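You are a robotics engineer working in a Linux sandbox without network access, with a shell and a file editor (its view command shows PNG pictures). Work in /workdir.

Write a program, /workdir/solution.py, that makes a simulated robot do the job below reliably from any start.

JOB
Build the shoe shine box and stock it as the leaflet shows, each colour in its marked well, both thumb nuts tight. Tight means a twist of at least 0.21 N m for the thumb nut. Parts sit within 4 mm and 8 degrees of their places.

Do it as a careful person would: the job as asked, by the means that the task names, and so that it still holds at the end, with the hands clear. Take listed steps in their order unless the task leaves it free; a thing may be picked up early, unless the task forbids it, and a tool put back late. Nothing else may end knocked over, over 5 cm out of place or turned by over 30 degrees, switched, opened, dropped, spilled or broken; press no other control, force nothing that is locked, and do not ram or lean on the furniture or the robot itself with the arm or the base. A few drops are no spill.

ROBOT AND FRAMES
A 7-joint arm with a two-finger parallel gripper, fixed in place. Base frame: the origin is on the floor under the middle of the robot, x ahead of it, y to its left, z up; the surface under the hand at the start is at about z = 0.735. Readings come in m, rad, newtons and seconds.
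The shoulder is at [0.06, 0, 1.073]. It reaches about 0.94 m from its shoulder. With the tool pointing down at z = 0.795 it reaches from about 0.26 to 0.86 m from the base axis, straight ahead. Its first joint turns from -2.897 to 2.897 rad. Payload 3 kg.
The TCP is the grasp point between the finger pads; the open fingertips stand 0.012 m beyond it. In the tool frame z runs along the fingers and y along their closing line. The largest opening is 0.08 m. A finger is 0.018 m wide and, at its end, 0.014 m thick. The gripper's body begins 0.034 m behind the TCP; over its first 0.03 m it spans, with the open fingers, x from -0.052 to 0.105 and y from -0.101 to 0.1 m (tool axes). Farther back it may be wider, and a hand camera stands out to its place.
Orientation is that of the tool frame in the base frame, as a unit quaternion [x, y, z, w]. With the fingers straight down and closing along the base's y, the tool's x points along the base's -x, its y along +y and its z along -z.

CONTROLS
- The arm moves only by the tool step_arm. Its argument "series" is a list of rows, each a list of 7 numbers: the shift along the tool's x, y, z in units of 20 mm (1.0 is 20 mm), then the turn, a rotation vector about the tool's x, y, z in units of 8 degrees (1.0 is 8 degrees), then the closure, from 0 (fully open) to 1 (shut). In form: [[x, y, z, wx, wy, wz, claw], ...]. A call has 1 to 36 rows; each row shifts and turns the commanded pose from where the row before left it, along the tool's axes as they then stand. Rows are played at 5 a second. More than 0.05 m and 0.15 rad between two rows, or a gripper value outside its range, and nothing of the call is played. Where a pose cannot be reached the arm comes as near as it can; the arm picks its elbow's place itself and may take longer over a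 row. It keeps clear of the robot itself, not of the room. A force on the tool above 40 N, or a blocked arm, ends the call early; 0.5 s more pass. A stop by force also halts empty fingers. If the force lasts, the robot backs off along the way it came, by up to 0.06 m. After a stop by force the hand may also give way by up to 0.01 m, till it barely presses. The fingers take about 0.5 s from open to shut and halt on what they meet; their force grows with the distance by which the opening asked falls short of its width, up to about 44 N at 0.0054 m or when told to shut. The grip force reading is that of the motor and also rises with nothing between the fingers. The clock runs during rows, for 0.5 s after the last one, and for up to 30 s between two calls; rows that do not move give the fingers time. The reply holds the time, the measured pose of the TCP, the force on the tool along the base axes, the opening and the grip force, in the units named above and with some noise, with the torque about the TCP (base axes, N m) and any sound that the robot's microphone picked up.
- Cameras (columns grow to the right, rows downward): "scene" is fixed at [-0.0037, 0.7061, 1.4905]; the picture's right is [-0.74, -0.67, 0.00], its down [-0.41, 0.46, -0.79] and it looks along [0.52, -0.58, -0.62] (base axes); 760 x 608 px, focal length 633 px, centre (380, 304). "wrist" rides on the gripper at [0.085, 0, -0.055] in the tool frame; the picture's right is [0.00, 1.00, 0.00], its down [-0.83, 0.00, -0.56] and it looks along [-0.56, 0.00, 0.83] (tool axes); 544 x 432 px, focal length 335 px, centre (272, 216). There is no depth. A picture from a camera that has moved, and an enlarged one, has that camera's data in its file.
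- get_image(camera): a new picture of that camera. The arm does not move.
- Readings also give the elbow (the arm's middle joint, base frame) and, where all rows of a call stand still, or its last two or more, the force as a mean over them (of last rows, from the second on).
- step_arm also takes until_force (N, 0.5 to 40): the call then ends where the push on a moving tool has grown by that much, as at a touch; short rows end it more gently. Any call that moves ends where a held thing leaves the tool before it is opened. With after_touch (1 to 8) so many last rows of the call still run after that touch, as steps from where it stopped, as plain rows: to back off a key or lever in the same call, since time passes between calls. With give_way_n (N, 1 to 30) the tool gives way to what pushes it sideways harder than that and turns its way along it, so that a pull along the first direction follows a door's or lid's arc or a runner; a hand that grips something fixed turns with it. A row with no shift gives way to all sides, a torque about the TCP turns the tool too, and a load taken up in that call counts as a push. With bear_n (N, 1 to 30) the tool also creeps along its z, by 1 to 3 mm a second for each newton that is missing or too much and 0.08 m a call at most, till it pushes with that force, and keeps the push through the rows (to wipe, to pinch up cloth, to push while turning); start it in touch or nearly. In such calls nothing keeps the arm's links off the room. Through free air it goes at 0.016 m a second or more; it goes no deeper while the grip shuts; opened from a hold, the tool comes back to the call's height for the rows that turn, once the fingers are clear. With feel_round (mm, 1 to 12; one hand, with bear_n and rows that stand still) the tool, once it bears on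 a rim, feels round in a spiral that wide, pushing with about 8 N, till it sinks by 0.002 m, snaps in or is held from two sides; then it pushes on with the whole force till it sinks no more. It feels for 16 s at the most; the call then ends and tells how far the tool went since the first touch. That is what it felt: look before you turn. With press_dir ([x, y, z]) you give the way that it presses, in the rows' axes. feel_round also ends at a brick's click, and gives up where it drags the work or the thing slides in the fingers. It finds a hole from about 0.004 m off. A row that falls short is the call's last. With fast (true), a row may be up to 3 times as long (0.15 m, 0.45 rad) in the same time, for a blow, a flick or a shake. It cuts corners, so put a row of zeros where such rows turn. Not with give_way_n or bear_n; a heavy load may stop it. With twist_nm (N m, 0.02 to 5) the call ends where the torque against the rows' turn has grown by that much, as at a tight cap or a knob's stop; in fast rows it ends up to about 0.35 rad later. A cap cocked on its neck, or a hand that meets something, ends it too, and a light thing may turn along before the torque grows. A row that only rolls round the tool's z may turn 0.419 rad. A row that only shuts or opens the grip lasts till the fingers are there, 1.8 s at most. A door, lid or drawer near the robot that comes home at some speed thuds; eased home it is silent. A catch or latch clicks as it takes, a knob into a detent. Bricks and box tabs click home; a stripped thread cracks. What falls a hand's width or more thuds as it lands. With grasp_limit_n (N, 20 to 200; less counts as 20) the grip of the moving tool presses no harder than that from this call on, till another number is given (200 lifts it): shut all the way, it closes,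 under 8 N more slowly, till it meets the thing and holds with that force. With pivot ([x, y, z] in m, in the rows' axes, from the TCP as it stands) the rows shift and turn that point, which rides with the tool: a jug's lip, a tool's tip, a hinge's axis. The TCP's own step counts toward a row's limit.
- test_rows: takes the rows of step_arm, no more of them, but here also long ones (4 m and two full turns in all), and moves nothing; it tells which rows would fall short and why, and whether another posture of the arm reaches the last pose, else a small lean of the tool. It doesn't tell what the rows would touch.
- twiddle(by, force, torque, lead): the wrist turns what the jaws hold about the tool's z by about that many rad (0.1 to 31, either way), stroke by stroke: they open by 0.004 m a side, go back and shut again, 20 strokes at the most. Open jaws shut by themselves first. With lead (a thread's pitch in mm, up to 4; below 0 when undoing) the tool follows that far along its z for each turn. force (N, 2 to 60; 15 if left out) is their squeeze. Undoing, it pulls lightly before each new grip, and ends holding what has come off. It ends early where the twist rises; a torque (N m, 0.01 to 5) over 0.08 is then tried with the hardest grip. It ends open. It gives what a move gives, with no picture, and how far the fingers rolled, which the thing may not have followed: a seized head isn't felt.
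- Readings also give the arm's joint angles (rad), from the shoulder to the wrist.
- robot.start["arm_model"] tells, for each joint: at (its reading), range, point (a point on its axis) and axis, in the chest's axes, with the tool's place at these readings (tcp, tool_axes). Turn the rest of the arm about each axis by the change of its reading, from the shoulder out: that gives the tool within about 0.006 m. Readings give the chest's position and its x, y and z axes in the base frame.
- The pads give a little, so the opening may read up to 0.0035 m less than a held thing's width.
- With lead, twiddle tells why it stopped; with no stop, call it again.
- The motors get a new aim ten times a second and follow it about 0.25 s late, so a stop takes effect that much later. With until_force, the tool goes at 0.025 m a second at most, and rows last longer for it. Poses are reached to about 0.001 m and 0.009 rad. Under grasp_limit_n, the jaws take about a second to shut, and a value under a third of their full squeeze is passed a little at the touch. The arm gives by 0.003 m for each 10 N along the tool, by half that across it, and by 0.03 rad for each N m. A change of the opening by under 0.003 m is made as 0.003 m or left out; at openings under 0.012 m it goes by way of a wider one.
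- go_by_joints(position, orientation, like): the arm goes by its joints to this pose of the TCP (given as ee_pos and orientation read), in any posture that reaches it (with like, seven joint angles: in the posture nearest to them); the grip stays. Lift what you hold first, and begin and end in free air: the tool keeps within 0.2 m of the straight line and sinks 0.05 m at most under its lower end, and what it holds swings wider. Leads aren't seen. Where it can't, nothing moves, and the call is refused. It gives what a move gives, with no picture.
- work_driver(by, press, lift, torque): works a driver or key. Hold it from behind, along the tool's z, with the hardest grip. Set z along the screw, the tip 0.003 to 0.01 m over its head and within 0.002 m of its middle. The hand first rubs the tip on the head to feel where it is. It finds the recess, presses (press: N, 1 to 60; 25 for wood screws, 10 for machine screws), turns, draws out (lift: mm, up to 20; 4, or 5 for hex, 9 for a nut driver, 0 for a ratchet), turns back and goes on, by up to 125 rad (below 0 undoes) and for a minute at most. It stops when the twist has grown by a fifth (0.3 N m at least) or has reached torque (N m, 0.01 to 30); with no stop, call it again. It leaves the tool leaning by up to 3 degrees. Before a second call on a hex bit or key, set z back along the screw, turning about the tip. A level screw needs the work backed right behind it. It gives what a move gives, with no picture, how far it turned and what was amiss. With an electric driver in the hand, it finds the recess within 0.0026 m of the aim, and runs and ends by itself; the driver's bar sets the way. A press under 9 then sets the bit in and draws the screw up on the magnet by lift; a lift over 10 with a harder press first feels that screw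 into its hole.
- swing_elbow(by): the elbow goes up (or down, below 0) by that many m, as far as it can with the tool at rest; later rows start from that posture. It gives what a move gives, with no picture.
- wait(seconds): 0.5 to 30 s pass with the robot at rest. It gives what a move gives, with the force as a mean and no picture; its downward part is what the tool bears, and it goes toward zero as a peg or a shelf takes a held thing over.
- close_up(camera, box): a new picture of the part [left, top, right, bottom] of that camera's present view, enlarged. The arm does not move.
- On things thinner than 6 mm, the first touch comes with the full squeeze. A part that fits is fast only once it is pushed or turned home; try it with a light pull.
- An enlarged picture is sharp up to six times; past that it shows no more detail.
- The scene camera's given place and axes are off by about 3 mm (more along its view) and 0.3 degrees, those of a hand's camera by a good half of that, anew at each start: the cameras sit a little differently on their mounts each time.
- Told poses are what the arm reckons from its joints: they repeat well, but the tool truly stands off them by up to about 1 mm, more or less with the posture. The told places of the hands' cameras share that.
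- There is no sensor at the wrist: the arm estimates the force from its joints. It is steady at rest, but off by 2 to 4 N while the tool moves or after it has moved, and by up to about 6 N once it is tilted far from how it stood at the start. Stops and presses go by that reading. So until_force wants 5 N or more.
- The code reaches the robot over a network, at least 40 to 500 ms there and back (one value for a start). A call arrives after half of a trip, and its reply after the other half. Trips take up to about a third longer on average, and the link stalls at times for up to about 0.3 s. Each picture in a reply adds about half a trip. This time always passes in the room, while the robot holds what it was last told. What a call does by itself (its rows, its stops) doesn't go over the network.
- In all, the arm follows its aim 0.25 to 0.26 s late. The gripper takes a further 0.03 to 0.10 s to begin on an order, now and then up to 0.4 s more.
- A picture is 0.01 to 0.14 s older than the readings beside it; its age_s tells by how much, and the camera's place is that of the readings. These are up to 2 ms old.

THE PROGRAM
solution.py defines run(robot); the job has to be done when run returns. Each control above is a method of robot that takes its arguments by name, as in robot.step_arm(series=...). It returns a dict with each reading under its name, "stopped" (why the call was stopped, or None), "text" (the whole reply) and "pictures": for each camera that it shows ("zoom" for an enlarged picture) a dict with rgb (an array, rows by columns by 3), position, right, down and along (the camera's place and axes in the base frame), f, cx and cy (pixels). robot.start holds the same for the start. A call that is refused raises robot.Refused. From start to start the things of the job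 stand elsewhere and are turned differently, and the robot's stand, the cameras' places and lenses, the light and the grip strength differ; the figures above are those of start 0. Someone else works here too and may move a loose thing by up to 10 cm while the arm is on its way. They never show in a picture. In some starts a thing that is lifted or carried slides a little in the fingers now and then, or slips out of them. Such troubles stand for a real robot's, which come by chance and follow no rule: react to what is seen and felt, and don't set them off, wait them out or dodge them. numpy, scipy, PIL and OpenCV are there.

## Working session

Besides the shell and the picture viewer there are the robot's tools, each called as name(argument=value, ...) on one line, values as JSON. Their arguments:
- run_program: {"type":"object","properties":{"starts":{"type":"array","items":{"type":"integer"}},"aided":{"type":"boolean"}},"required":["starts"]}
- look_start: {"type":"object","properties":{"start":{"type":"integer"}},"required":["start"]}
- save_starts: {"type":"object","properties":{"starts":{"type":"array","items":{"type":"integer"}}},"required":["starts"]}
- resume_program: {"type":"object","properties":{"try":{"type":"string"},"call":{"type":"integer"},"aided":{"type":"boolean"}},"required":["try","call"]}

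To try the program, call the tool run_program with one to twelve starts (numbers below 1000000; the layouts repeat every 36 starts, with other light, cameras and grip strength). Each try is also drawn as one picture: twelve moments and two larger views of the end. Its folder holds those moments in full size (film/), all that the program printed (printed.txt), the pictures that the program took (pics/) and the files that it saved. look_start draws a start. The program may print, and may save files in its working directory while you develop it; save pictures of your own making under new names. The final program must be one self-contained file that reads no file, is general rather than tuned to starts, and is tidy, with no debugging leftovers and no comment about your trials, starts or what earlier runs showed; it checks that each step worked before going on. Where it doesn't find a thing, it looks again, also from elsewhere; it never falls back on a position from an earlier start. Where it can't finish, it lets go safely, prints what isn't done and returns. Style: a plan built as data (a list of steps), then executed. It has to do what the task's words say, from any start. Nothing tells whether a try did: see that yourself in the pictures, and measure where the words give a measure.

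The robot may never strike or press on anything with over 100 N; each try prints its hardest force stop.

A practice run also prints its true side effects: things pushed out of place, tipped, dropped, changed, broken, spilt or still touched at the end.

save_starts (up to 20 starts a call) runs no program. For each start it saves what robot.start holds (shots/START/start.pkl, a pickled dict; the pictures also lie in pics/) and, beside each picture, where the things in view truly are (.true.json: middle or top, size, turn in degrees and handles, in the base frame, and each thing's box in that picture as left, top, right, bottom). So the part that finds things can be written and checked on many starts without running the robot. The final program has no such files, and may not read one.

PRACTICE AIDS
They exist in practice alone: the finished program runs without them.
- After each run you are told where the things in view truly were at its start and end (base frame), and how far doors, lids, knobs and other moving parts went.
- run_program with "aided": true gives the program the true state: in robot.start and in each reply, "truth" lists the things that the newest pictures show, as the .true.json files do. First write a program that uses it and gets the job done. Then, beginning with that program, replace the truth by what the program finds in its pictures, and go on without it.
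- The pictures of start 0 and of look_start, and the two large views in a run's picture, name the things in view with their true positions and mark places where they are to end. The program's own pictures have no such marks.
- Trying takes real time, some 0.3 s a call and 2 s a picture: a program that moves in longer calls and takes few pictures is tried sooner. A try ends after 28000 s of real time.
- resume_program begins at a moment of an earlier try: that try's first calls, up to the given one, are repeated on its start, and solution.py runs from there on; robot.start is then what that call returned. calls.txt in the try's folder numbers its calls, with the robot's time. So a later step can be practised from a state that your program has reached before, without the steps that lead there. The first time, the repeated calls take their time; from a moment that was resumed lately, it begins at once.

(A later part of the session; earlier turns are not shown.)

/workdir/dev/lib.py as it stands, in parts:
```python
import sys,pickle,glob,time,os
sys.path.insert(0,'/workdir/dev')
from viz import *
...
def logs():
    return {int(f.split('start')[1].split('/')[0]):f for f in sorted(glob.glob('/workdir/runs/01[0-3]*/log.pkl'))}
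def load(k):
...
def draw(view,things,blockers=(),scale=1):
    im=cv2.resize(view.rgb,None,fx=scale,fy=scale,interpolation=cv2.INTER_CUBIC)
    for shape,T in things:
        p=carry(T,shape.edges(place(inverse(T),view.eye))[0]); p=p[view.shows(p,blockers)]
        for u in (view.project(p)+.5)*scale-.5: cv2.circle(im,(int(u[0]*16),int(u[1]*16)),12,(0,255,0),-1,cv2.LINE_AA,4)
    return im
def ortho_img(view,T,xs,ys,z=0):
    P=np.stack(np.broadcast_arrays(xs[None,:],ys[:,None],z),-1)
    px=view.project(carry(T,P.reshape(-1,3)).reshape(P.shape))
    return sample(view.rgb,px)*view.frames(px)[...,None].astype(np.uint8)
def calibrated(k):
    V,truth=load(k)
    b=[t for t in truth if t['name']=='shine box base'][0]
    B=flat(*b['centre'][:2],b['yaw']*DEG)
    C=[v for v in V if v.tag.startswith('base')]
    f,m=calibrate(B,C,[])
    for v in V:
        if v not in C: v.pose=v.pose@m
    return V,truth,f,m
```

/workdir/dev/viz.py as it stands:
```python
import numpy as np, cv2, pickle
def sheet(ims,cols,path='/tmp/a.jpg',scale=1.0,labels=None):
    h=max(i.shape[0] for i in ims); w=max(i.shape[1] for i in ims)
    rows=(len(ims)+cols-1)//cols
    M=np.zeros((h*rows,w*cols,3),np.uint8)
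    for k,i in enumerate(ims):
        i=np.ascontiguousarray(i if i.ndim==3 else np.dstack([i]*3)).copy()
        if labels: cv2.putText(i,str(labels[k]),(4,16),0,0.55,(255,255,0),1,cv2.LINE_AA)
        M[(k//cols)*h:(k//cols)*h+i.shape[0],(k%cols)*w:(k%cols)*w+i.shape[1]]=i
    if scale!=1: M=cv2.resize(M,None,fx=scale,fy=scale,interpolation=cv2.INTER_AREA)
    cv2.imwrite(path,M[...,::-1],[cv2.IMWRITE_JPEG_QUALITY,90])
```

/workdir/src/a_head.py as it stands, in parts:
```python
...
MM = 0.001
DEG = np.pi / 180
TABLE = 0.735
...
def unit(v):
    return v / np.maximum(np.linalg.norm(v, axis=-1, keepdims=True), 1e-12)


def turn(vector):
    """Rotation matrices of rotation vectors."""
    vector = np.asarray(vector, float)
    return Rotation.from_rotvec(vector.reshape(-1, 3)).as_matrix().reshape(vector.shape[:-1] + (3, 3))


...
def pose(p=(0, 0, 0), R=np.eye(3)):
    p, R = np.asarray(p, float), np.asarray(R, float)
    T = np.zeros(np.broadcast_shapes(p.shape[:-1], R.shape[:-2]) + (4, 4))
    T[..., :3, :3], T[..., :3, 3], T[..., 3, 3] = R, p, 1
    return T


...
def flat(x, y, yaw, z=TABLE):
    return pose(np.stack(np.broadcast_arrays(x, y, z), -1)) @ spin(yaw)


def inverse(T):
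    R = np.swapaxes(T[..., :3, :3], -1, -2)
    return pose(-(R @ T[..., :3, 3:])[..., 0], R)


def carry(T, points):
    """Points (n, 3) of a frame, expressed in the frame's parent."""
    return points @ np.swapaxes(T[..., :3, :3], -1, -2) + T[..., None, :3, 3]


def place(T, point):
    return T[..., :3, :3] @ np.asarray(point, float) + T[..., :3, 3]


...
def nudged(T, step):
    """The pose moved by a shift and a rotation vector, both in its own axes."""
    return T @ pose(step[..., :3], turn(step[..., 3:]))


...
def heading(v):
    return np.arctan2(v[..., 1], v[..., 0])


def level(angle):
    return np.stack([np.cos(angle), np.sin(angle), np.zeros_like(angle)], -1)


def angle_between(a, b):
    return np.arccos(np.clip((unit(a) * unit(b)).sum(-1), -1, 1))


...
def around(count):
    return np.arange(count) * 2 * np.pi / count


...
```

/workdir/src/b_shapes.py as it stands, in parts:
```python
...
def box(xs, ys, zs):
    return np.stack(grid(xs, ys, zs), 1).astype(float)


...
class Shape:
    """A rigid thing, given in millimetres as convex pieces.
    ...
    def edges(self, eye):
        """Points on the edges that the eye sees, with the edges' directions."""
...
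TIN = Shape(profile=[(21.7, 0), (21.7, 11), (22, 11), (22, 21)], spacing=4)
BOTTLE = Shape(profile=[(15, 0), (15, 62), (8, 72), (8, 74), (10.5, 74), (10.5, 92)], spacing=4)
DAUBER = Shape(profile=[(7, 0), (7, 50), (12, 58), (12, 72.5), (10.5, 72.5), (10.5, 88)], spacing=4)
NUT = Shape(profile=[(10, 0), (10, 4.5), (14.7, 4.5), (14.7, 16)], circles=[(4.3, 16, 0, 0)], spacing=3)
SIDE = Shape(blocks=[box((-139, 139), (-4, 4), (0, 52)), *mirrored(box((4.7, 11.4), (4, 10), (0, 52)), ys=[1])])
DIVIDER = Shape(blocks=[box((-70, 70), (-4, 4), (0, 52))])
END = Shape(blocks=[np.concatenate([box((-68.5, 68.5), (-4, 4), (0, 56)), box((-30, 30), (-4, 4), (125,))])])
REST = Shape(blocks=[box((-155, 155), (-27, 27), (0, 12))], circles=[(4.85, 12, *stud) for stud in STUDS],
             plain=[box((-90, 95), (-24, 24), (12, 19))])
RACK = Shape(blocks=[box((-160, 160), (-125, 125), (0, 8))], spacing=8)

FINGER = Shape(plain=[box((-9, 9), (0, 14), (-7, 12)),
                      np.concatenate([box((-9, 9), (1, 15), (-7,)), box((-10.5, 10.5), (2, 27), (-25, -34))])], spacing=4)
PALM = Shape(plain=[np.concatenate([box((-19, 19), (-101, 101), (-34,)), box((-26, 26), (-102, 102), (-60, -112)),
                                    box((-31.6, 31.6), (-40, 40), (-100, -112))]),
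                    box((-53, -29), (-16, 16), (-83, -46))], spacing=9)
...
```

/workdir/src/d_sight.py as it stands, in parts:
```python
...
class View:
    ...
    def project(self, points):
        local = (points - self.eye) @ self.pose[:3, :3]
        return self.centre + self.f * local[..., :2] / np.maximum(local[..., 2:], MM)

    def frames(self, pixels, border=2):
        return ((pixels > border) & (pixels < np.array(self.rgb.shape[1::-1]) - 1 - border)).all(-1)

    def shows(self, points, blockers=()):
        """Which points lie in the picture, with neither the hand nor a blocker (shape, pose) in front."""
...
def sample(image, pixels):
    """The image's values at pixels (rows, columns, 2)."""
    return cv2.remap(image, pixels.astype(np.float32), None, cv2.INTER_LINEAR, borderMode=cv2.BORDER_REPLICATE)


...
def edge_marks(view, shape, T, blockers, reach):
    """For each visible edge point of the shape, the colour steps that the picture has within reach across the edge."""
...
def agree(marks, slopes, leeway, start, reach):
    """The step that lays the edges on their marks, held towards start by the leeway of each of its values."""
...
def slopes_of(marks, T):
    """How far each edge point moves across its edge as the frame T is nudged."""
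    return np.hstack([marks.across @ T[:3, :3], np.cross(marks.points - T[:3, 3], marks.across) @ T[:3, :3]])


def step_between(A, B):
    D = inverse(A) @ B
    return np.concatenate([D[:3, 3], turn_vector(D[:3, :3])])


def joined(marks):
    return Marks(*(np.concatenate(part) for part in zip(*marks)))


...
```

```bash
cd /workdir; cat > /tmp/s.py <<'E'
import sys; sys.path.insert(0,'/workdir/dev')
from lib import *
ims=[]
for k in (1,10,12,29):
    V,truth,f,m=calibrated(k)
    xs=np.arange(-0.6,0.65,0.0013); ys=np.arange(0.42,-0.33,-0.0013)
    S=np.array([np.where((o:=ortho_img(v,f.pose,xs,ys,0.008)).any(-1,keepdims=True)&v.shows(carry(f.pose,np.stack(np.broadcast_arrays(xs[None,::8],ys[::8,None],0.008),-1).reshape(-1,3))).reshape(len(ys[::8]),-1).repeat(8,0).repeat(8,1)[:len(ys),:len(xs),None],o,np.nan).astype(np.float32) for v in V if v.tag in('stock','sweep','rack')])
    im=np.nan_to_num(np.nanmedian(S,0)).astype(np.uint8)
    for x in np.arange(-0.5,0.61,0.1):
        for y in np.arange(-0.3,0.41,0.1): cv2.circle(im,(int((x+.6)/.0013),int((.42-y)/.0013)),2,(255,0,255),-1)
    ims.append(im)
sheet(ims,2)
E
python /tmp/s.py 2>/dev/null
```

```text
(no output)
```

View /tmp/a.jpg

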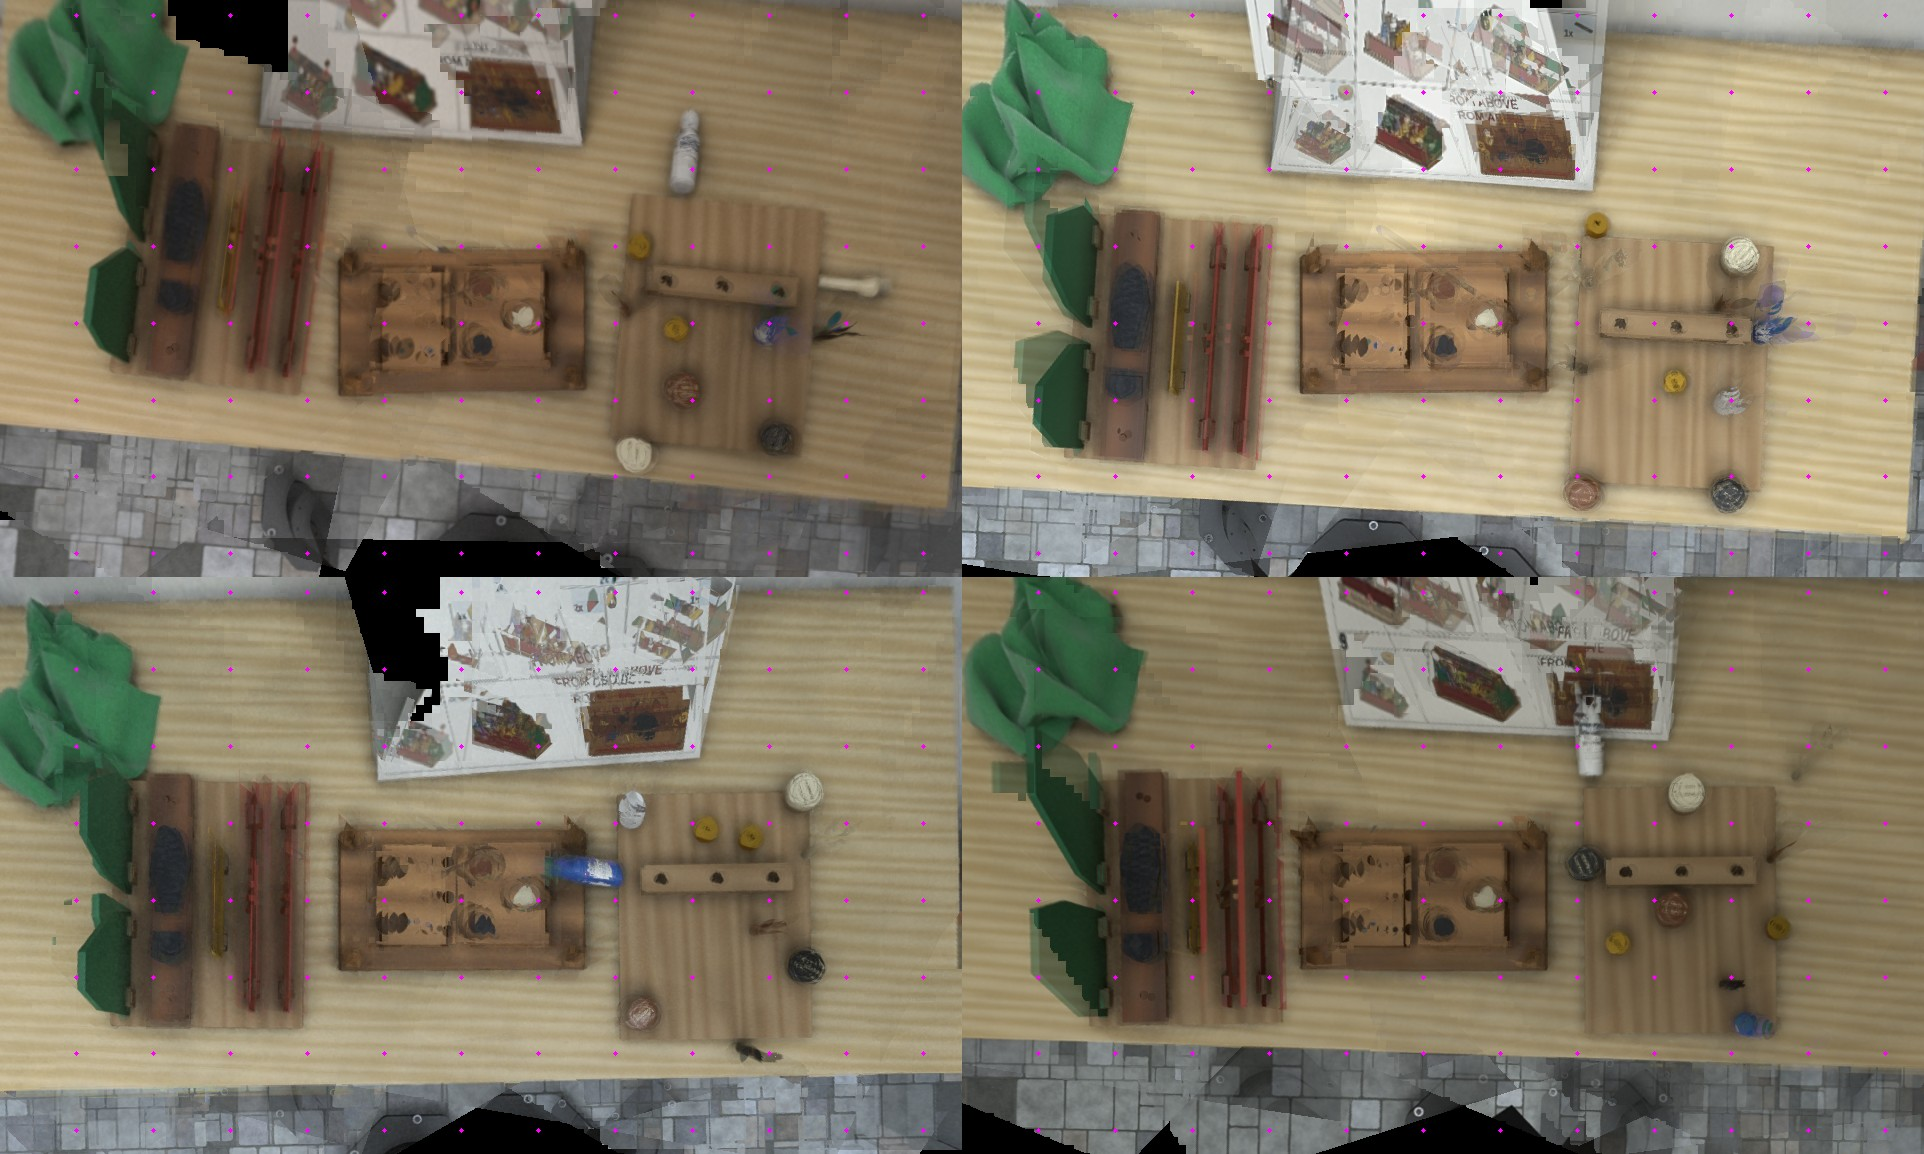

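```bash
cd /workdir; cat > dev/pfit.py <<'E'
from lib import *
def pfit(make,P,cases,leeway,reaches=(8,5,3,2,1.5),blockers=()):
    """Gauss-Newton on shape parameters (mm) with each case's pose; make(**P) -> list of (points fn)"""
    names=list(P); P=dict(P); poses=[T for T,_ in cases]
    lee=np.concatenate([np.tile(np.array(leeway)*np.repeat([MM,DEG],3)+1e-7,len(cases)),np.full(len(names),5*MM)])
    for reach in reaches:
        S=make(**P); alt=[make(**{**P,n:P[n]+0.3}) for n in names]
        Ms=[];Js=[]
        for c,(_,views) in enumerate(cases):
            for v in views:
                m=edge_marks(v,S,poses[c],blockers,reach*MM)
                if not len(m.points): continue
                J=np.zeros((len(m.points),len(lee))); J[:,6*c:6*c+6]=slopes_of(m,poses[c])
                eye=place(inverse(poses[c]),v.eye)
                for i,A in enumerate(alt):
                    q=carry(poses[c],A.lines[0] if not len(A.profile) else A.edges(eye)[0]); d=q[None]-m.points[:,None]; j=np.linalg.norm(d,axis=2).argmin(1)
                    J[:,6*len(cases)+i]=np.clip((d[np.arange(len(j)),j]*m.across).sum(1)/0.3e-3,-1.5,1.5)
                Ms.append(m);Js.append(J)
        step,match=agree(joined(Ms),np.concatenate(Js),lee,np.zeros(len(lee)),reach*MM)
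        poses=[nudged(T,step[6*c:6*c+6]) for c,T in enumerate(poses)]
        for n,d in zip(names,step[6*len(cases):]): P[n]+=d/MM
    print({n:round(float(v),2) for n,v in P.items()},round(match.mean(),2))
    return P,poses
E
cat > /tmp/s.py <<'E'
import sys; sys.path.insert(0,'/workdir/dev')
from pfit import *
D={k:calibrated(k) for k in (12,29,10)}
def tray(a,b,h,c,y0,y1,t,r,hx,hy): return Shape(blocks=[box((-a,a),(-b,b),(0,h)),box((-c,c),(y0,y1),(h,t))],circles=[(r,t,x,hy) for x in(-hx,0,hx)],spacing=8.3)
init={12:(.331,-.019,0),29:(.335,-.013,0),10:(.322,-.054,-2.5)}
cases=[(D[k][2].pose@flat(x,y,a*DEG,0),[v for v in D[k][0] if v.tag=='stockz']) for k,(x,y,a) in init.items()]
P,poses=pfit(tray,dict(a=125,b=160,h=8,c=95,y0=35,y1=68,t=20,r=7.6,hx=70,hy=51),cases,[9,9,0,0,0,3],reaches=(8,8,5,5,3,2,1.5))
ims=[draw(v,[(tray(**P),poses[0])]) for v in D[12][0] if v.tag=='stock'][:3]
def leaf(w,d,h,e): return Shape(blocks=[np.concatenate([box((-w,w),(0,1),(e,)),box((-w,w),(d,d+1),(h,))])],spacing=8.3)
init={12:(.102,.171,4),29:(.112,.217,-2.5),10:(.013,.186,-3.5)}
cases=[(D[k][2].pose@flat(x,y,a*DEG,0),[v for v in D[k][0] if v.tag[-1]!='z']) for k,(x,y,a) in init.items()]
P,poses=pfit(leaf,dict(w=210,d=140,h=262,e=2),cases,[9,9,0,0,0,3],reaches=(20,20,12,8,8,5,5,3))
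ims+=[draw(v,[(leaf(**P),poses[0])]) for v in D[12][0] if v.tag in('sweep','base')][:6]
sheet(ims,3)
E
python /tmp/s.py
```

```text
{'a': 124.57, 'b': 159.31, 'h': 8.09, 'c': 94.8, 'y0': 28.27, 'y1': 61.96, 't': 24.45, 'r': 8.05, 'hx': 69.97, 'hy': 45.14} 0.63
{'w': 209.87, 'd': 145.13, 'h': 259.2, 'e': 5.52} 0.86
```

View /tmp/a.jpg

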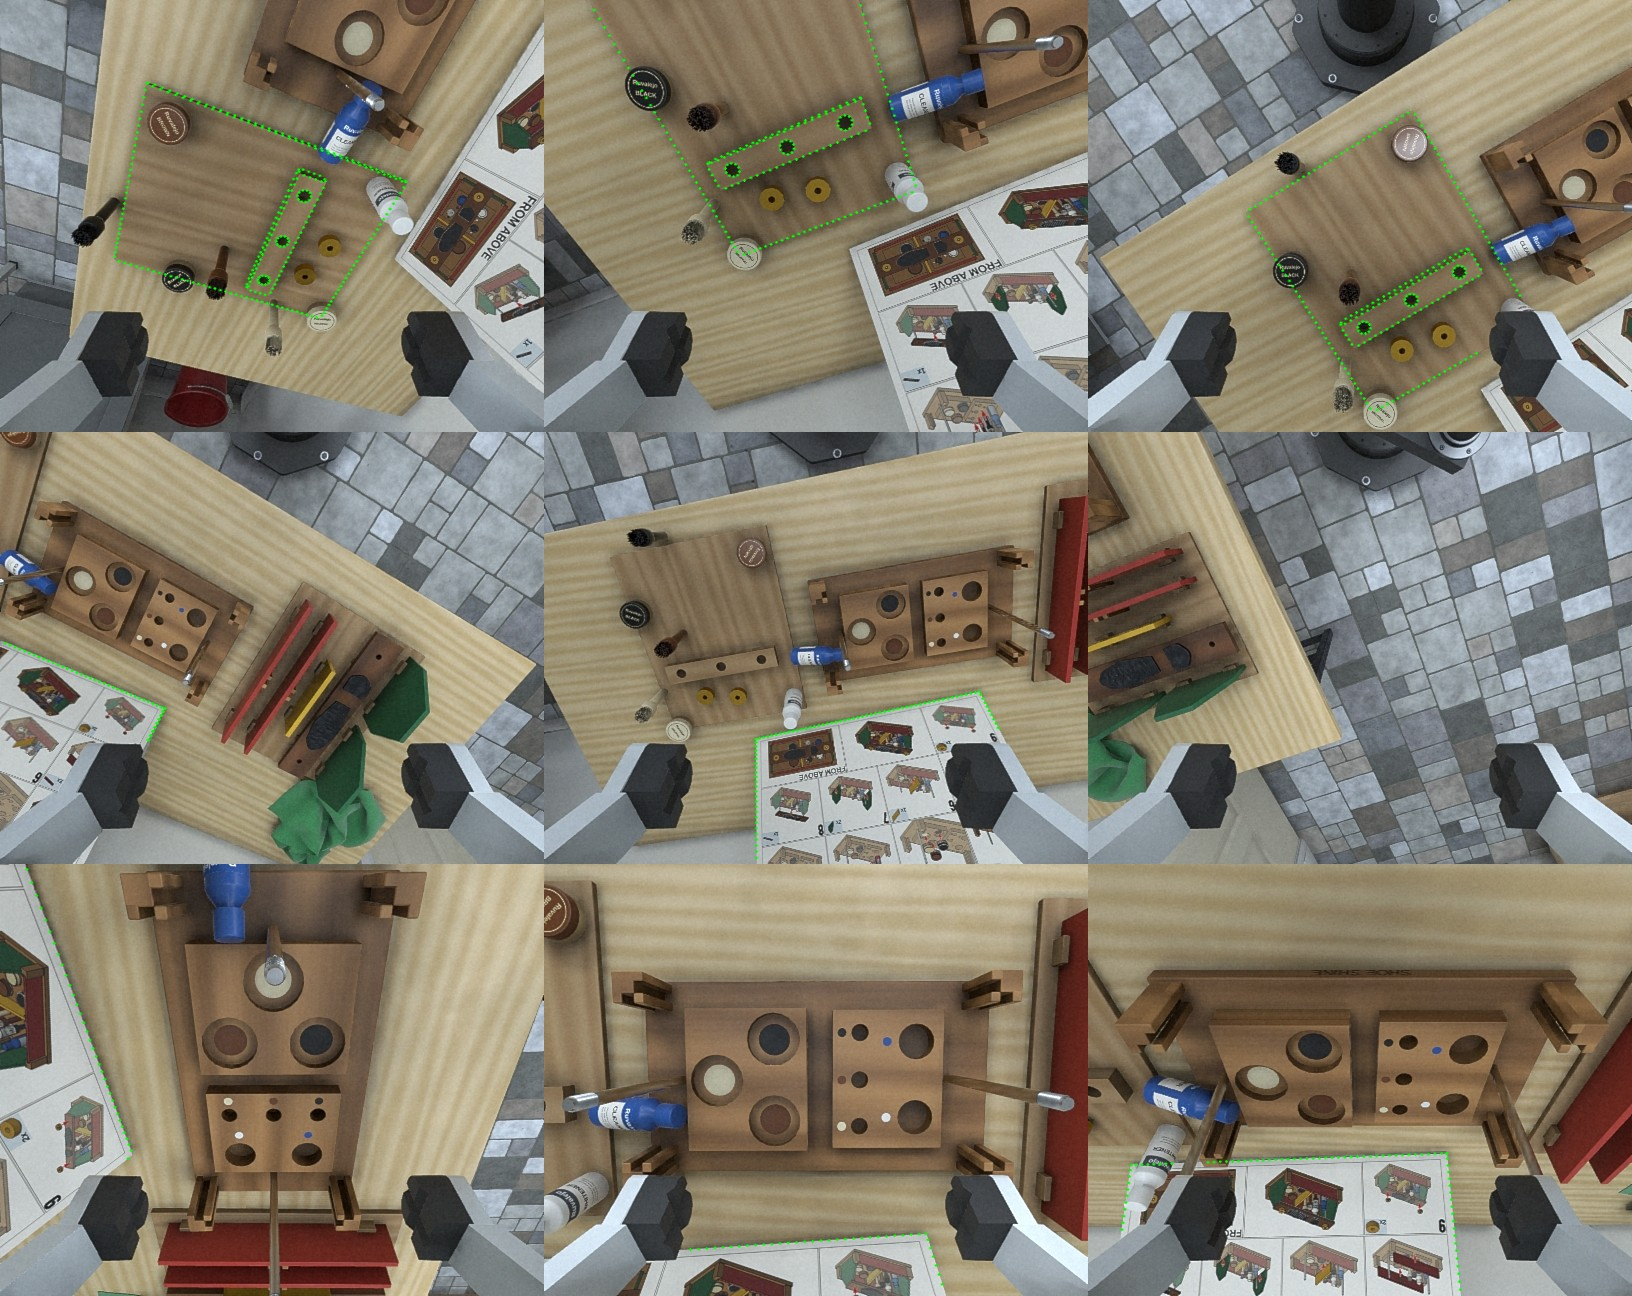

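```bash
cd /workdir; python - <<'E'
s=open('src/b_shapes.py').read()
s=s.replace('''RACK = Shape(blocks=[box((-160, 160), (-125, 125), (0, 8))], spacing=8)
''','''RACK = Shape(blocks=[box((-160, 160), (-125, 125), (0, 8))], spacing=8)
TRAY = Shape(blocks=[box((-125, 125), (-160, 160), (0, 8)), box((-95, 95), (28, 62), (8, 24.5))],
             circles=[(8, 24.5, x, 45) for x in (-70, 0, 70)], spacing=8)
LEAFLET = Shape(blocks=[np.concatenate([box((-210, 210), (0, 1), (4,)), box((-210, 210), (147, 148), (260,))])],
                plain=[np.concatenate([box((-210, 210), (2, 175), (0,)), box((-210, 210), (149,), (258,))])], spacing=25)
''')
open('src/b_shapes.py','w').write(s)
E
cat > dev/label.py <<'E'
from lib import *
SH={'tin':TIN,'bottle':BOTTLE,'dauber':DAUBER,'nut':NUT,'side':SIDE,'divider':DIVIDER,'end panel':END,'foot rest':REST}
out={}
for k in logs():
    V,truth,f,m=calibrated(k); res=[]
    for t in truth:
        S=[s for n,s in SH.items() if n in t['name']]
        if not S: continue
        S=S[0]; views=[v for v in V if v.tag==('stockz' if len(S.profile) else 'rack')]
        views=[v for v in views if v.frames(v.project(np.array(t['centre'])),-40)]
        if len(S.profile): Rs=[turn(t['tilt']*DEG*level(a)) for a in around(1 if t['tilt']<3 else 6 if t['tilt']<35 else 30)]; lee=[4,4,4,10,10,0]
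        else: Rs=[turn(t['yaw']*DEG*Z)@turn(s*t['tilt']*DEG*X) for s in (1,-1)]; lee=[4,4,4,3,3,3]
        c=np.array(t['centre']); Ts=[pose(c-R@S.middle,R) for R in Rs]
        fs=[fit(S,T,views,lee,reaches=(4,)) for T in Ts]
        g=fit(S,max(fs,key=lambda g:g.quality).pose,views,lee)
        res.append((t['name'],g.pose)); 
        print(k,t['name'][:12],t['tilt'],round(angle_between(g.pose[:3,2],Z)/DEG),((place(g.pose,S.middle)-c)*1000).round(1),round(g.quality,2),'|',end=' ')
    print()
    out[k]=(f.pose,m,res)
pickle.dump(out,open('/workdir/dev/labels.pkl','wb'))
E
time python dev/label.py | cut -c1-900 | head -4
```

```text
1 green end pa 0 0 [-0.   0.7  1. ] 0.72 | 1 red side pan 0 1 [-1.  -2.3  1.1] 0.67 | 1 green end pa 0 1 [ 1.4 -0.9  1.2] 0.61 | 1 red side pan 0 0 [-0.7 -2.3  0.7] 0.7 | 1 yellow divid 0 1 [ 0.1 -1.7  1.2] 0.67 | 1 foot rest 0 0 [ 0.2 -1.5  1.8] 0.57 | 1 black polish 0 2 [-1.  -1.6 -3.1] 0.46 | 1 black dauber 0 1 [-3.3  0.2  0.7] 0.43 | 1 brown polish 0 2 [ 0.6 -0.2 -5.5] 0.38 | 1 brown dauber 0 1 [1.1 0.5 1.5] 0.42 | 1 cream polish 13 15 [-1.9  2.2 -1.3] 0.54 | 1 cream dauber 85 86 [-5.4  0.9  3.2] 0.44 | 1 blue bottle 0 1 [-1.9 -0.9  0.7] 0.43 | 1 white bottle 90 89 [-0.7 -1.5  1.2] 0.54 | 1 thumb nut 0 3 [-1.6  1.4  2.9] 0.51 | 
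13 green end pa 0 0 [-1.6 -0.6  0.9] 0.7 | 13 red side pan 0 0 [-1.6 -1.3  0.9] 0.77 | 13 green end pa 0 0 [-0.8 -0.8  0.7] 0.71 | 13 red side pan 90 92 [-1.4 -0.2  1.3] 0.82 | 13 yellow divid 0 0 [-1.7 -0.8  1.4] 0.74 | 13 foot rest 0 3 [-1.  -0.3  1.6] 0.68 | 13 black polish 17 21 [-0.7 -0.7 -0.4] 0.62 | 13 black dauber 0 1 [-0.3 -1.  -0.2] 0.59 | 13 brown polish 15 18 [-0.6 -0.5  0.1] 0.68 | 13 brown dauber 87 88 [-1.8 -1.6  0.2] 0.56 | 13 cream polish 0 2 [-1.1 -1.3  0.7] 0.75 | 13 cream dauber 0 1 [-1.2 -0.3  0.9] 0.55 | 13 blue bottle 0 0 [-1.1 -0.2  0.6] 0.64 | 13 white bottle 0 1 [-0.9 -1.   0.3] 0.68 | 13 thumb nut 0 1 [-1.3 -0.3  0.6] 0.78 | 
10 green end pa 0 0 [-1.   0.2 -0.5] 0.8 | 10 red side pan 0 1 [-0.8 -1.7 -1.3] 0.78 | 10 green end pa 0 0 [ 0.5 -0.8 -0.6] 0.78 | 10 red side pan 0 0 [-0.8 -0.9 -1.1] 0.77 | 10 yellow divid 0 0 [-1.  -0.8 -0.6] 0.8 | 10 foot rest 0 1 [-0.8 -0.7  0.3] 0.79 | 10 black polish 23 24 [-1.7 -0.3 -2. ] 0.73 | 10 black dauber 0 1 [-0.9  0.1 -1. ] 0.57 | 10 brown polish 15 18 [-0.6  1.1 -1.6] 0.73 | 10 brown dauber 0 1 [ 0.2 -1.2 -0.6] 0.57 | 10 cream polish 0 1 [-0.7 -1.5 -0.8] 0.72 | 10 cream dauber 0 0 [ 0.6 -0.2 -1.1] 0.57 | 10 blue bottle 0 0 [-0.8 -1.4 -1.2] 0.64 | 10 white bottle 0 1 [-1.5 -0.6 -0.3] 0.64 | 10 thumb nut 9 10 [ 0.  -0.9  0.2] 0.75 | 10 thumb nut 0 0 [-1.6 -0.6 -0.4] 0.73 | 
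11 green end pa 0 0 [-2.  -0.8  0.8] 0.78 | 11 red side pan 0 0 [-1.1 -0.5  0.5] 0.73 | 11 green end pa 0 0 [-2.   0.2  0.5] 0.77 | 11 red side pan 0 1 [-0.6 -0.9 -0.1] 0.8 | 11 yellow divid 0 1 [-1.   0.1  0.3] 0.79 | 11 foot rest 0 2 [-1.7 -0.4  1.2] 0.74 | 11 black polish 17 21 [-0.5 -0.6  0.4] 0.64 | 11 black dauber 0 2 [-1.3 -1.7  0.2] 0.6 | 11 brown polish 0 2 [-1.5 -1.   1.1] 0.65 | 11 brown dauber 92 91 [-0.5 -0.7 -0.2] 0.47 | 11 cream polish 0 1 [-1.5 -0.9  0.7] 0.7 | 11 cream dauber 0 0 [-0.3  0.1  0.7] 0.49 | 11 blue bottle 0 0 [-1.7 -0.1  0.4] 0.61 | 11 white bottle 0 0 [-0.2 -0.8  0.9] 0.61 | 11 thumb nut 0 1 [-1.  -0.8  0.7] 0.69 | 
real	0m22.145s
user	0m22.907s
sys	0m0.164s
```

```bash
cd /workdir; cat > /tmp/s.py <<'E'
import sys; sys.path.insert(0,'/workdir/dev')
from lib import *
SH={'tin':TIN,'bottle':BOTTLE,'dauber':DAUBER,'nut':NUT}
LB=pickle.load(open('dev/labels.pkl','rb')); ims=[]
def crop(v,c,S,T,r=0.055,n=200):
    u=v.project(c); h=r*v.f/np.linalg.norm(c-v.eye); s=n/(2*h)
    im=cv2.warpAffine(v.rgb,np.array([[s,0,n/2-s*u[0]],[0,s,n/2-s*u[1]]]),(n,n),flags=cv2.INTER_CUBIC)
    p=carry(T,S.edges(place(inverse(T),v.eye))[0])
    for w in (v.project(p)-u)*s+n/2: cv2.circle(im,(int(w[0]*16),int(w[1]*16)),8,(0,255,0),-1,cv2.LINE_AA,4)
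    return im
for k in (1,13):
    V,_=load(k); B,m,res=LB[k]
    for v in V: v.pose=v.pose@m
    for j in (0,-1):
      for n,T in res[6:15]:
        S=[s for q,s in SH.items() if q in n][0]; c=place(T,S.middle)
        vs=[v for v in V if v.tag=='stockz' and v.frames(v.project(c),30)] or [v for v in V if v.tag=='stock']
        ims.append(crop(vs[j],c,S,T,0.055 if S in(BOTTLE,DAUBER) else 0.032))
sheet(ims,9)
E
python /tmp/s.py; ls runs/007_start0 | head
```

```text
calls.txt
film
film.png
log.pkl
pics
printed.txt
solution.py
```

View /tmp/a.jpg

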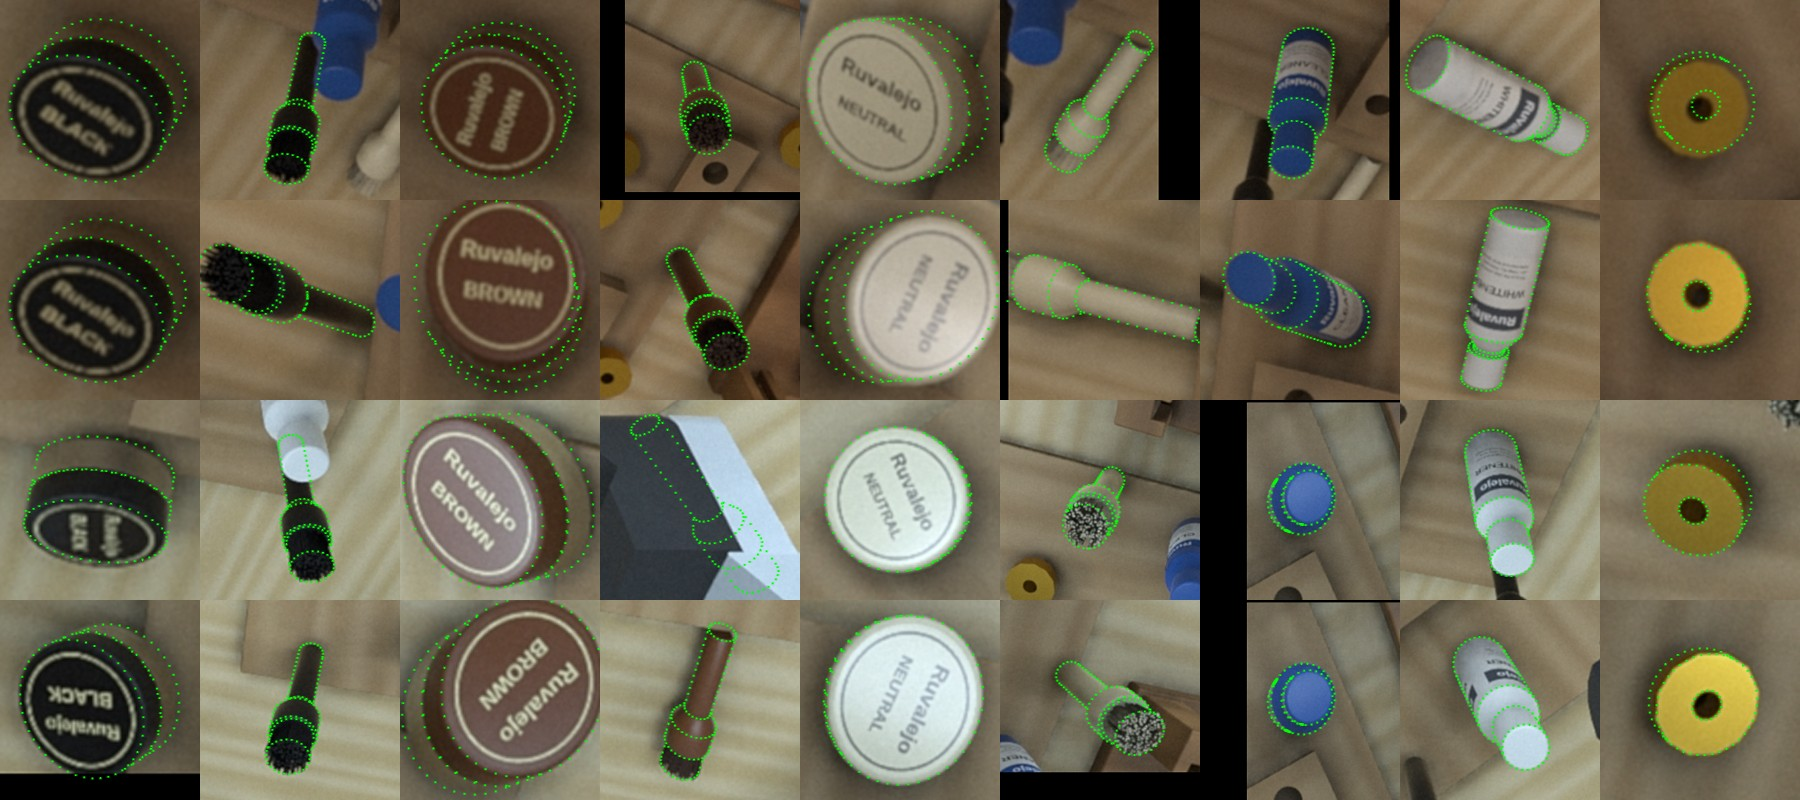

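```bash
cd /workdir; cat > /tmp/s.py <<'E'
import sys; sys.path.insert(0,'/workdir/dev')
from lib import *
LB=pickle.load(open('dev/labels.pkl','rb'))
for k in (1,13,25):
    V,_=load(k); B,m,res=LB[k]; L=pickle.load(open(logs()[k],'rb'))
    for v,p in zip(V,L):
        v.pose=v.pose@m
        if v.tag[-1]=='z': continue
        g=fit(BASE,B,[v],[3,3,0,0,0,0],reaches=(4,2,2))
        print(k,v.tag,(step_between(B,g.pose)*1000)[:2].round(1),round(g.quality,2),g.count,round(p.get('age_s',0),2),v.rgb.mean().round(),end=' | ')
    print()
E
python /tmp/s.py
```

```text
1 sweep [0.6 4.9] 0.61 540 0.04 99.0 | 1 sweep [0. 0.] 0.0 0 0.04 86.0 | 1 sweep [0.1 0.2] 0.65 952 0.03 106.0 | 1 rack [ 1.1 -4. ] 0.55 424 0.03 100.0 | 1 rack [0.7 1. ] 0.38 255 0.05 104.0 | 1 rack [ 1.6 -4.3] 0.65 419 0.04 104.0 | 1 base [-0.  -0.1] 0.68 867 0.05 107.0 | 1 base [-0.2  0.1] 0.72 787 0.04 97.0 | 1 base [0.4 0.1] 0.66 956 0.03 99.0 | 1 base [-0.1 -0. ] 0.7 861 0.05 99.0 | 1 stock [-0.5  3.2] 0.59 272 0.05 101.0 | 1 stock [-2.1  3.4] 0.64 287 0.05 95.0 | 1 stock [0.5 3.6] 0.62 545 0.03 105.0 | 1 stock [-1.2  4.7] 0.61 473 0.04 93.0 | 1 stock [-1.5  2.1] 0.66 688 0.03 94.0 | 
13 sweep [ 0.5 -1. ] 0.7 749 0.02 114.0 | 13 sweep [ 0.1 -0.1] 0.7 1015 0.02 112.0 | 13 sweep [0. 0.] 0.0 0 0.03 104.0 | 13 rack [ 0.2 -0.8] 0.68 446 0.04 92.0 | 13 rack [ 0.4 -0.6] 0.71 297 0.02 107.0 | 13 rack [ 0.7 -0.5] 0.71 457 0.02 100.0 | 13 base [ 0. -0.] 0.74 874 0.03 108.0 | 13 base [-0.1 -0. ] 0.77 818 0.02 108.0 | 13 base [0.  0.1] 0.71 978 0.04 100.0 | 13 base [-0.1  0.1] 0.72 855 0.03 100.0 | 13 stock [-0.2  0.1] 0.66 253 0.02 113.0 | 13 stock [-0.7  0.2] 0.67 271 0.04 115.0 | 13 stock [-0.1  0.1] 0.68 566 0.04 115.0 | 13 stock [-0.1  0.2] 0.66 478 0.03 120.0 | 
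25 sweep [0.2 0.5] 0.68 981 0.08 101.0 | 25 sweep [0.1 0.3] 0.67 981 0.09 120.0 | 25 sweep [1.5 1.1] 0.58 156 0.08 104.0 | 25 rack [ 0.6 -0.1] 0.62 426 0.08 98.0 | 25 rack [ 0.7 -0.1] 0.64 259 0.06 105.0 | 25 rack [0.8 0. ] 0.69 433 0.09 98.0 | 25 base [ 0.1 -0. ] 0.7 867 0.09 97.0 | 25 base [-0.   0.1] 0.74 818 0.07 98.0 | 25 base [0. 0.] 0.68 964 0.08 93.0 | 25 base [-0.1 -0.1] 0.71 865 0.09 94.0 | 25 stock [0.1 0.6] 0.65 264 0.09 108.0 | 25 stock [-0.4 -0. ] 0.62 285 0.09 100.0 | 25 stock [0.  0.3] 0.62 555 0.06 109.0 | 25 stock [-0.5  0.5] 0.63 479 0.07 112.0 | 25 stock [0.3 0.5] 0.68 688 0.08 106.0 | 
```

```bash
cd /workdir; python - <<'E'
s=open('dev/lib.py').read()
s=s.replace("C=[v for v in V if v.tag.startswith('base')]","C=[v for v in V if v.tag[-1]!='z']")
open('dev/lib.py','w').write(s)
E
cat > /tmp/s.py <<'E'
import sys; sys.path.insert(0,'/workdir/dev')
from lib import *
for k in logs():
    V,truth,f,m=calibrated(k); B=f.pose
    b=[t for t in truth if t['name']=='shine box base'][0]
    E=[]
    for v in V:
        if v.tag[-1]=='z': continue
        g=fit(BASE,B,[v],[3,3,0,0,0,0],reaches=(4,2,2)); E.append(np.linalg.norm(step_between(B,g.pose)[:2])*1000)
    print(k,(f.pose[:3,3]-[*b['centre'][:2],TABLE])*1000,round(heading(f.pose[:3,0])/DEG-b['yaw'],2),round(f.quality,2),(step_between(pose(),m)*1000).round(1),np.round(E,1))
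E
python /tmp/s.py
```

```text
1 [-1.102 -0.026  0.954] 0.51 0.63 [ 1.   0.5 -1.6  0.1 -0.1 -5.3] [0.3 0.  0.2 0.5 0.2 1.3 0.1 0.3 0.6 0.1 0.1 0.4 0.5 0.9 0.4]
13 [-0.939 -0.13   0.919] -0.25 0.7 [ 0.8 -0.8 -2.7 -2.3  0.3 -3. ] [0.4 0.2 0.  0.2 0.1 0.8 0.  0.1 0.1 0.  0.3 0.4 0.2 0.2]
10 [-0.613 -0.576 -0.459] 0.31 0.78 [-1.2  0.2  1.8 -2.9 -3.5 -0.8] [0.3 0.  0.1 0.3 0.4 0.7 0.1 0.3 0.1 0.4 0.3 0.4 0.4 0.3 0.2]
11 [-1.067 -0.538  0.543] -0.0 0.72 [ 0.4 -0.2  1.8  0.3 -0.6  0.9] [0.2 0.  0.3 0.1 0.3 0.8 0.1 0.2 0.1 0.1 0.2 0.2 0.2 0.6 0.2]
12 [-0.815 -0.827  0.214] 0.09 0.74 [-0.2 -0.9  0.1  0.6 -3.4  0.7] [0.2 0.1 0.7 0.6 0.3 0.6 0.1 0.1 0.1 0.2 0.  0.4 0.7 0.5 0.1]
25 [0.694 1.461 0.698] -0.34 0.67 [-0.9 -1.3 -1.2 -0.   2.8 -0.7] [0.4 0.2 1.3 0.3 0.6 0.2 0.1 0.  0.  0.2 0.3 0.5 0.1 0.5 0.4]
29 [-1.029 -0.317  0.507] -0.31 0.72 [ 2.1  1.  -3.3 -0.9 -1.9 -1.8] [0.3 0.  0.  0.5 0.9 0.1 0.2 0.1 0.1 0.1 0.4 0.2 0.8 0.2]
33 [0.934 0.519 0.742] 0.28 0.7 [ 0.9  1.6 -1.1  1.3  0.1 -2.6] [0.4 0.  0.4 0.2 0.3 0.4 0.1 0.2 0.3 0.  0.2 0.2 0.2 0.1 0.2]
7 [ 0.073 -0.532  0.215] -0.19 0.74 [-0.4 -1.3 -3.9 -2.4  2.   0.5] [0.1 0.3 0.6 0.5 0.5 0.5 0.3 0.2 0.1 0.2 0.1 0.3 0.3 0.9 0.3]
```

```bash
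cd /workdir; sed -i 's/^TIN = .*/TIN = Shape(profile=[(21.7, 0), (21.7, 11), (22, 11), (22, 21)], circles=[(17.3, 21, 0, 0), (18.3, 21, 0, 0)], spacing=4)/' src/b_shapes.py; python dev/label.py > /tmp/lab.txt; cat > /tmp/s.py <<'E'
import sys; sys.path.insert(0,'/workdir/dev')
from lib import *
SH={'tin':TIN,'bottle':BOTTLE,'dauber':DAUBER,'nut':NUT,'side':SIDE,'divider':DIVIDER,'end panel':END}
LB=pickle.load(open('dev/labels.pkl','rb'))
def tones(rgb):
    l=np.log(cv2.GaussianBlur(rgb.astype(np.float32),(0,0),0.8)+8)
    return np.stack([l[...,1],l[...,0]-l[...,1],l[...,1]-l[...,2]],-1)
def ref(t):
    t=t[::3,::3].reshape(-1,3); w=t[(t[:,1]>0.02)&(t[:,1]<0.25)&(t[:,2]>0.2)&(t[:,2]<0.6)]
    return np.median(w[w[:,0]>np.percentile(w[:,0],60)],0)
D={}; bg=[]
for k,(B,m,res) in LB.items():
    V,_=load(k); R=[]
    for v in V:
        if v.tag not in('stock','rack','sweep'): continue
        v.pose=v.pose@m; t=tones(v.rgb); r=ref(t); R.append(r); t=t-r
        bg.append(t[::6,::6].reshape(-1,3))
        for n,T in res:
            S=[s for q,s in SH.items() if q in n]
            if not S: continue
            S=S[0]; p=carry(T,S.skin); nr=S.normals@T[:3,:3].T
            f=(nr*unit(v.eye-p)).sum(1); ok=(f>0.5)&v.shows(p,[(S,T@pose())][:0])
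            if S is TIN: ok&=S.skin[:,2]>0.012
            if ok.sum()>5: D.setdefault(n,[]).append(sample(t,v.project(p[ok]-0.001*nr[ok])[None])[0])
    print(k,np.mean(R,0),np.std(R,0))
D={n:np.concatenate(d) for n,d in D.items()}; bg=np.concatenate(bg)
pickle.dump((D,bg),open('/tmp/cols.pkl','wb'))
def plot(d,i,j,name):
    rng={0:(-2.6,0.8),1:(-0.9,1.2),2:(-1.2,1.1)}
    H=lambda x:np.histogram2d(x[:,j],x[:,i],bins=200,range=[rng[j],rng[i]])[0][::-1]
    a=H(bg); b=cv2.GaussianBlur(H(d),(0,0),1); im=np.dstack([np.sqrt(b/b.max()),np.sqrt(b/b.max())*.6,np.log1p(a)/np.log1p(a.max())]); im=(im*255).astype(np.uint8)
    cv2.putText(im,name[:12],(2,12),0,0.45,(255,255,255)); return im
N=list(D)
sheet([plot(D[n],i,j,n) for part in (N[:6],N[6:]) for i,j in((1,2),(2,0)) for n in part],6,scale=1.4)
for n in N: print(n,np.percentile(D[n],[15,50,85],axis=0).T.round(2).tolist())
E
python /tmp/s.py | sed 's/\(\.[0-9][0-9]\)[0-9]*/\1/g'
```

```text
1 [4.94 0.13  0.25] [0.10 0.00 0.00]
13 [4.95  0.03 0.21] [0.05 0.01 0.00]
10 [5.24 0.07 0.22] [0.04 0.00 0.00]
11 [4.90 0.11  0.27] [0.08 0.00 0.00]
12 [5.06 0.07 0.22] [0.05 0.00 0.00]
25 [5.01 0.14 0.28] [0.06  0.00 0.00]
29 [4.90 0.09 0.26] [0.06 0.00 0.00]
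33 [5.12 0.08 0.26] [0.06 0.00 0.00]
7 [5.11 0.13 0.29] [0.05 0.00 0.00]
black polish tin [[-1.28, -0.85, -0.49], [-0.09, -0.06, -0.0], [-0.19, -0.12, -0.04]]
black dauber [[-1.76, -1.22, -0.63], [-0.1, -0.02, 0.05], [-0.25, -0.12, -0.0]]
brown polish tin [[-0.93, -0.61, -0.32], [0.07, 0.14, 0.25], [-0.08, 0.01, 0.12]]
brown dauber [[-1.68, -1.09, -0.63], [0.06, 0.18, 0.29], [-0.08, 0.01, 0.18]]
cream polish tin [[-0.12, 0.08, 0.22], [-0.08, -0.06, -0.04], [-0.12, -0.09, -0.06]]
cream dauber [[-0.56, -0.25, 0.03], [-0.06, -0.03, 0.0], [-0.09, -0.05, -0.01]]
blue bottle [[-0.86, -0.65, -0.26], [-0.53, -0.4, -0.1], [-0.77, -0.7, -0.3]]
white bottle [[-0.13, 0.14, 0.29], [-0.12, -0.1, -0.07], [-0.24, -0.23, -0.18]]
thumb nut [[-0.79, -0.45, -0.27], [0.09, 0.12, 0.19], [0.32, 0.63, 0.79]]
red side panel [[-1.26, -0.83, -0.61], [0.36, 0.63, 0.74], [-0.21, -0.12, -0.0]]
green end panel [[-1.07, -0.82, -0.45], [-0.65, -0.59, -0.23], [0.04, 0.11, 0.15]]
yellow divider [[-0.79, -0.29, -0.05], [0.07, 0.09, 0.15], [0.4, 0.56, 0.77]]
```

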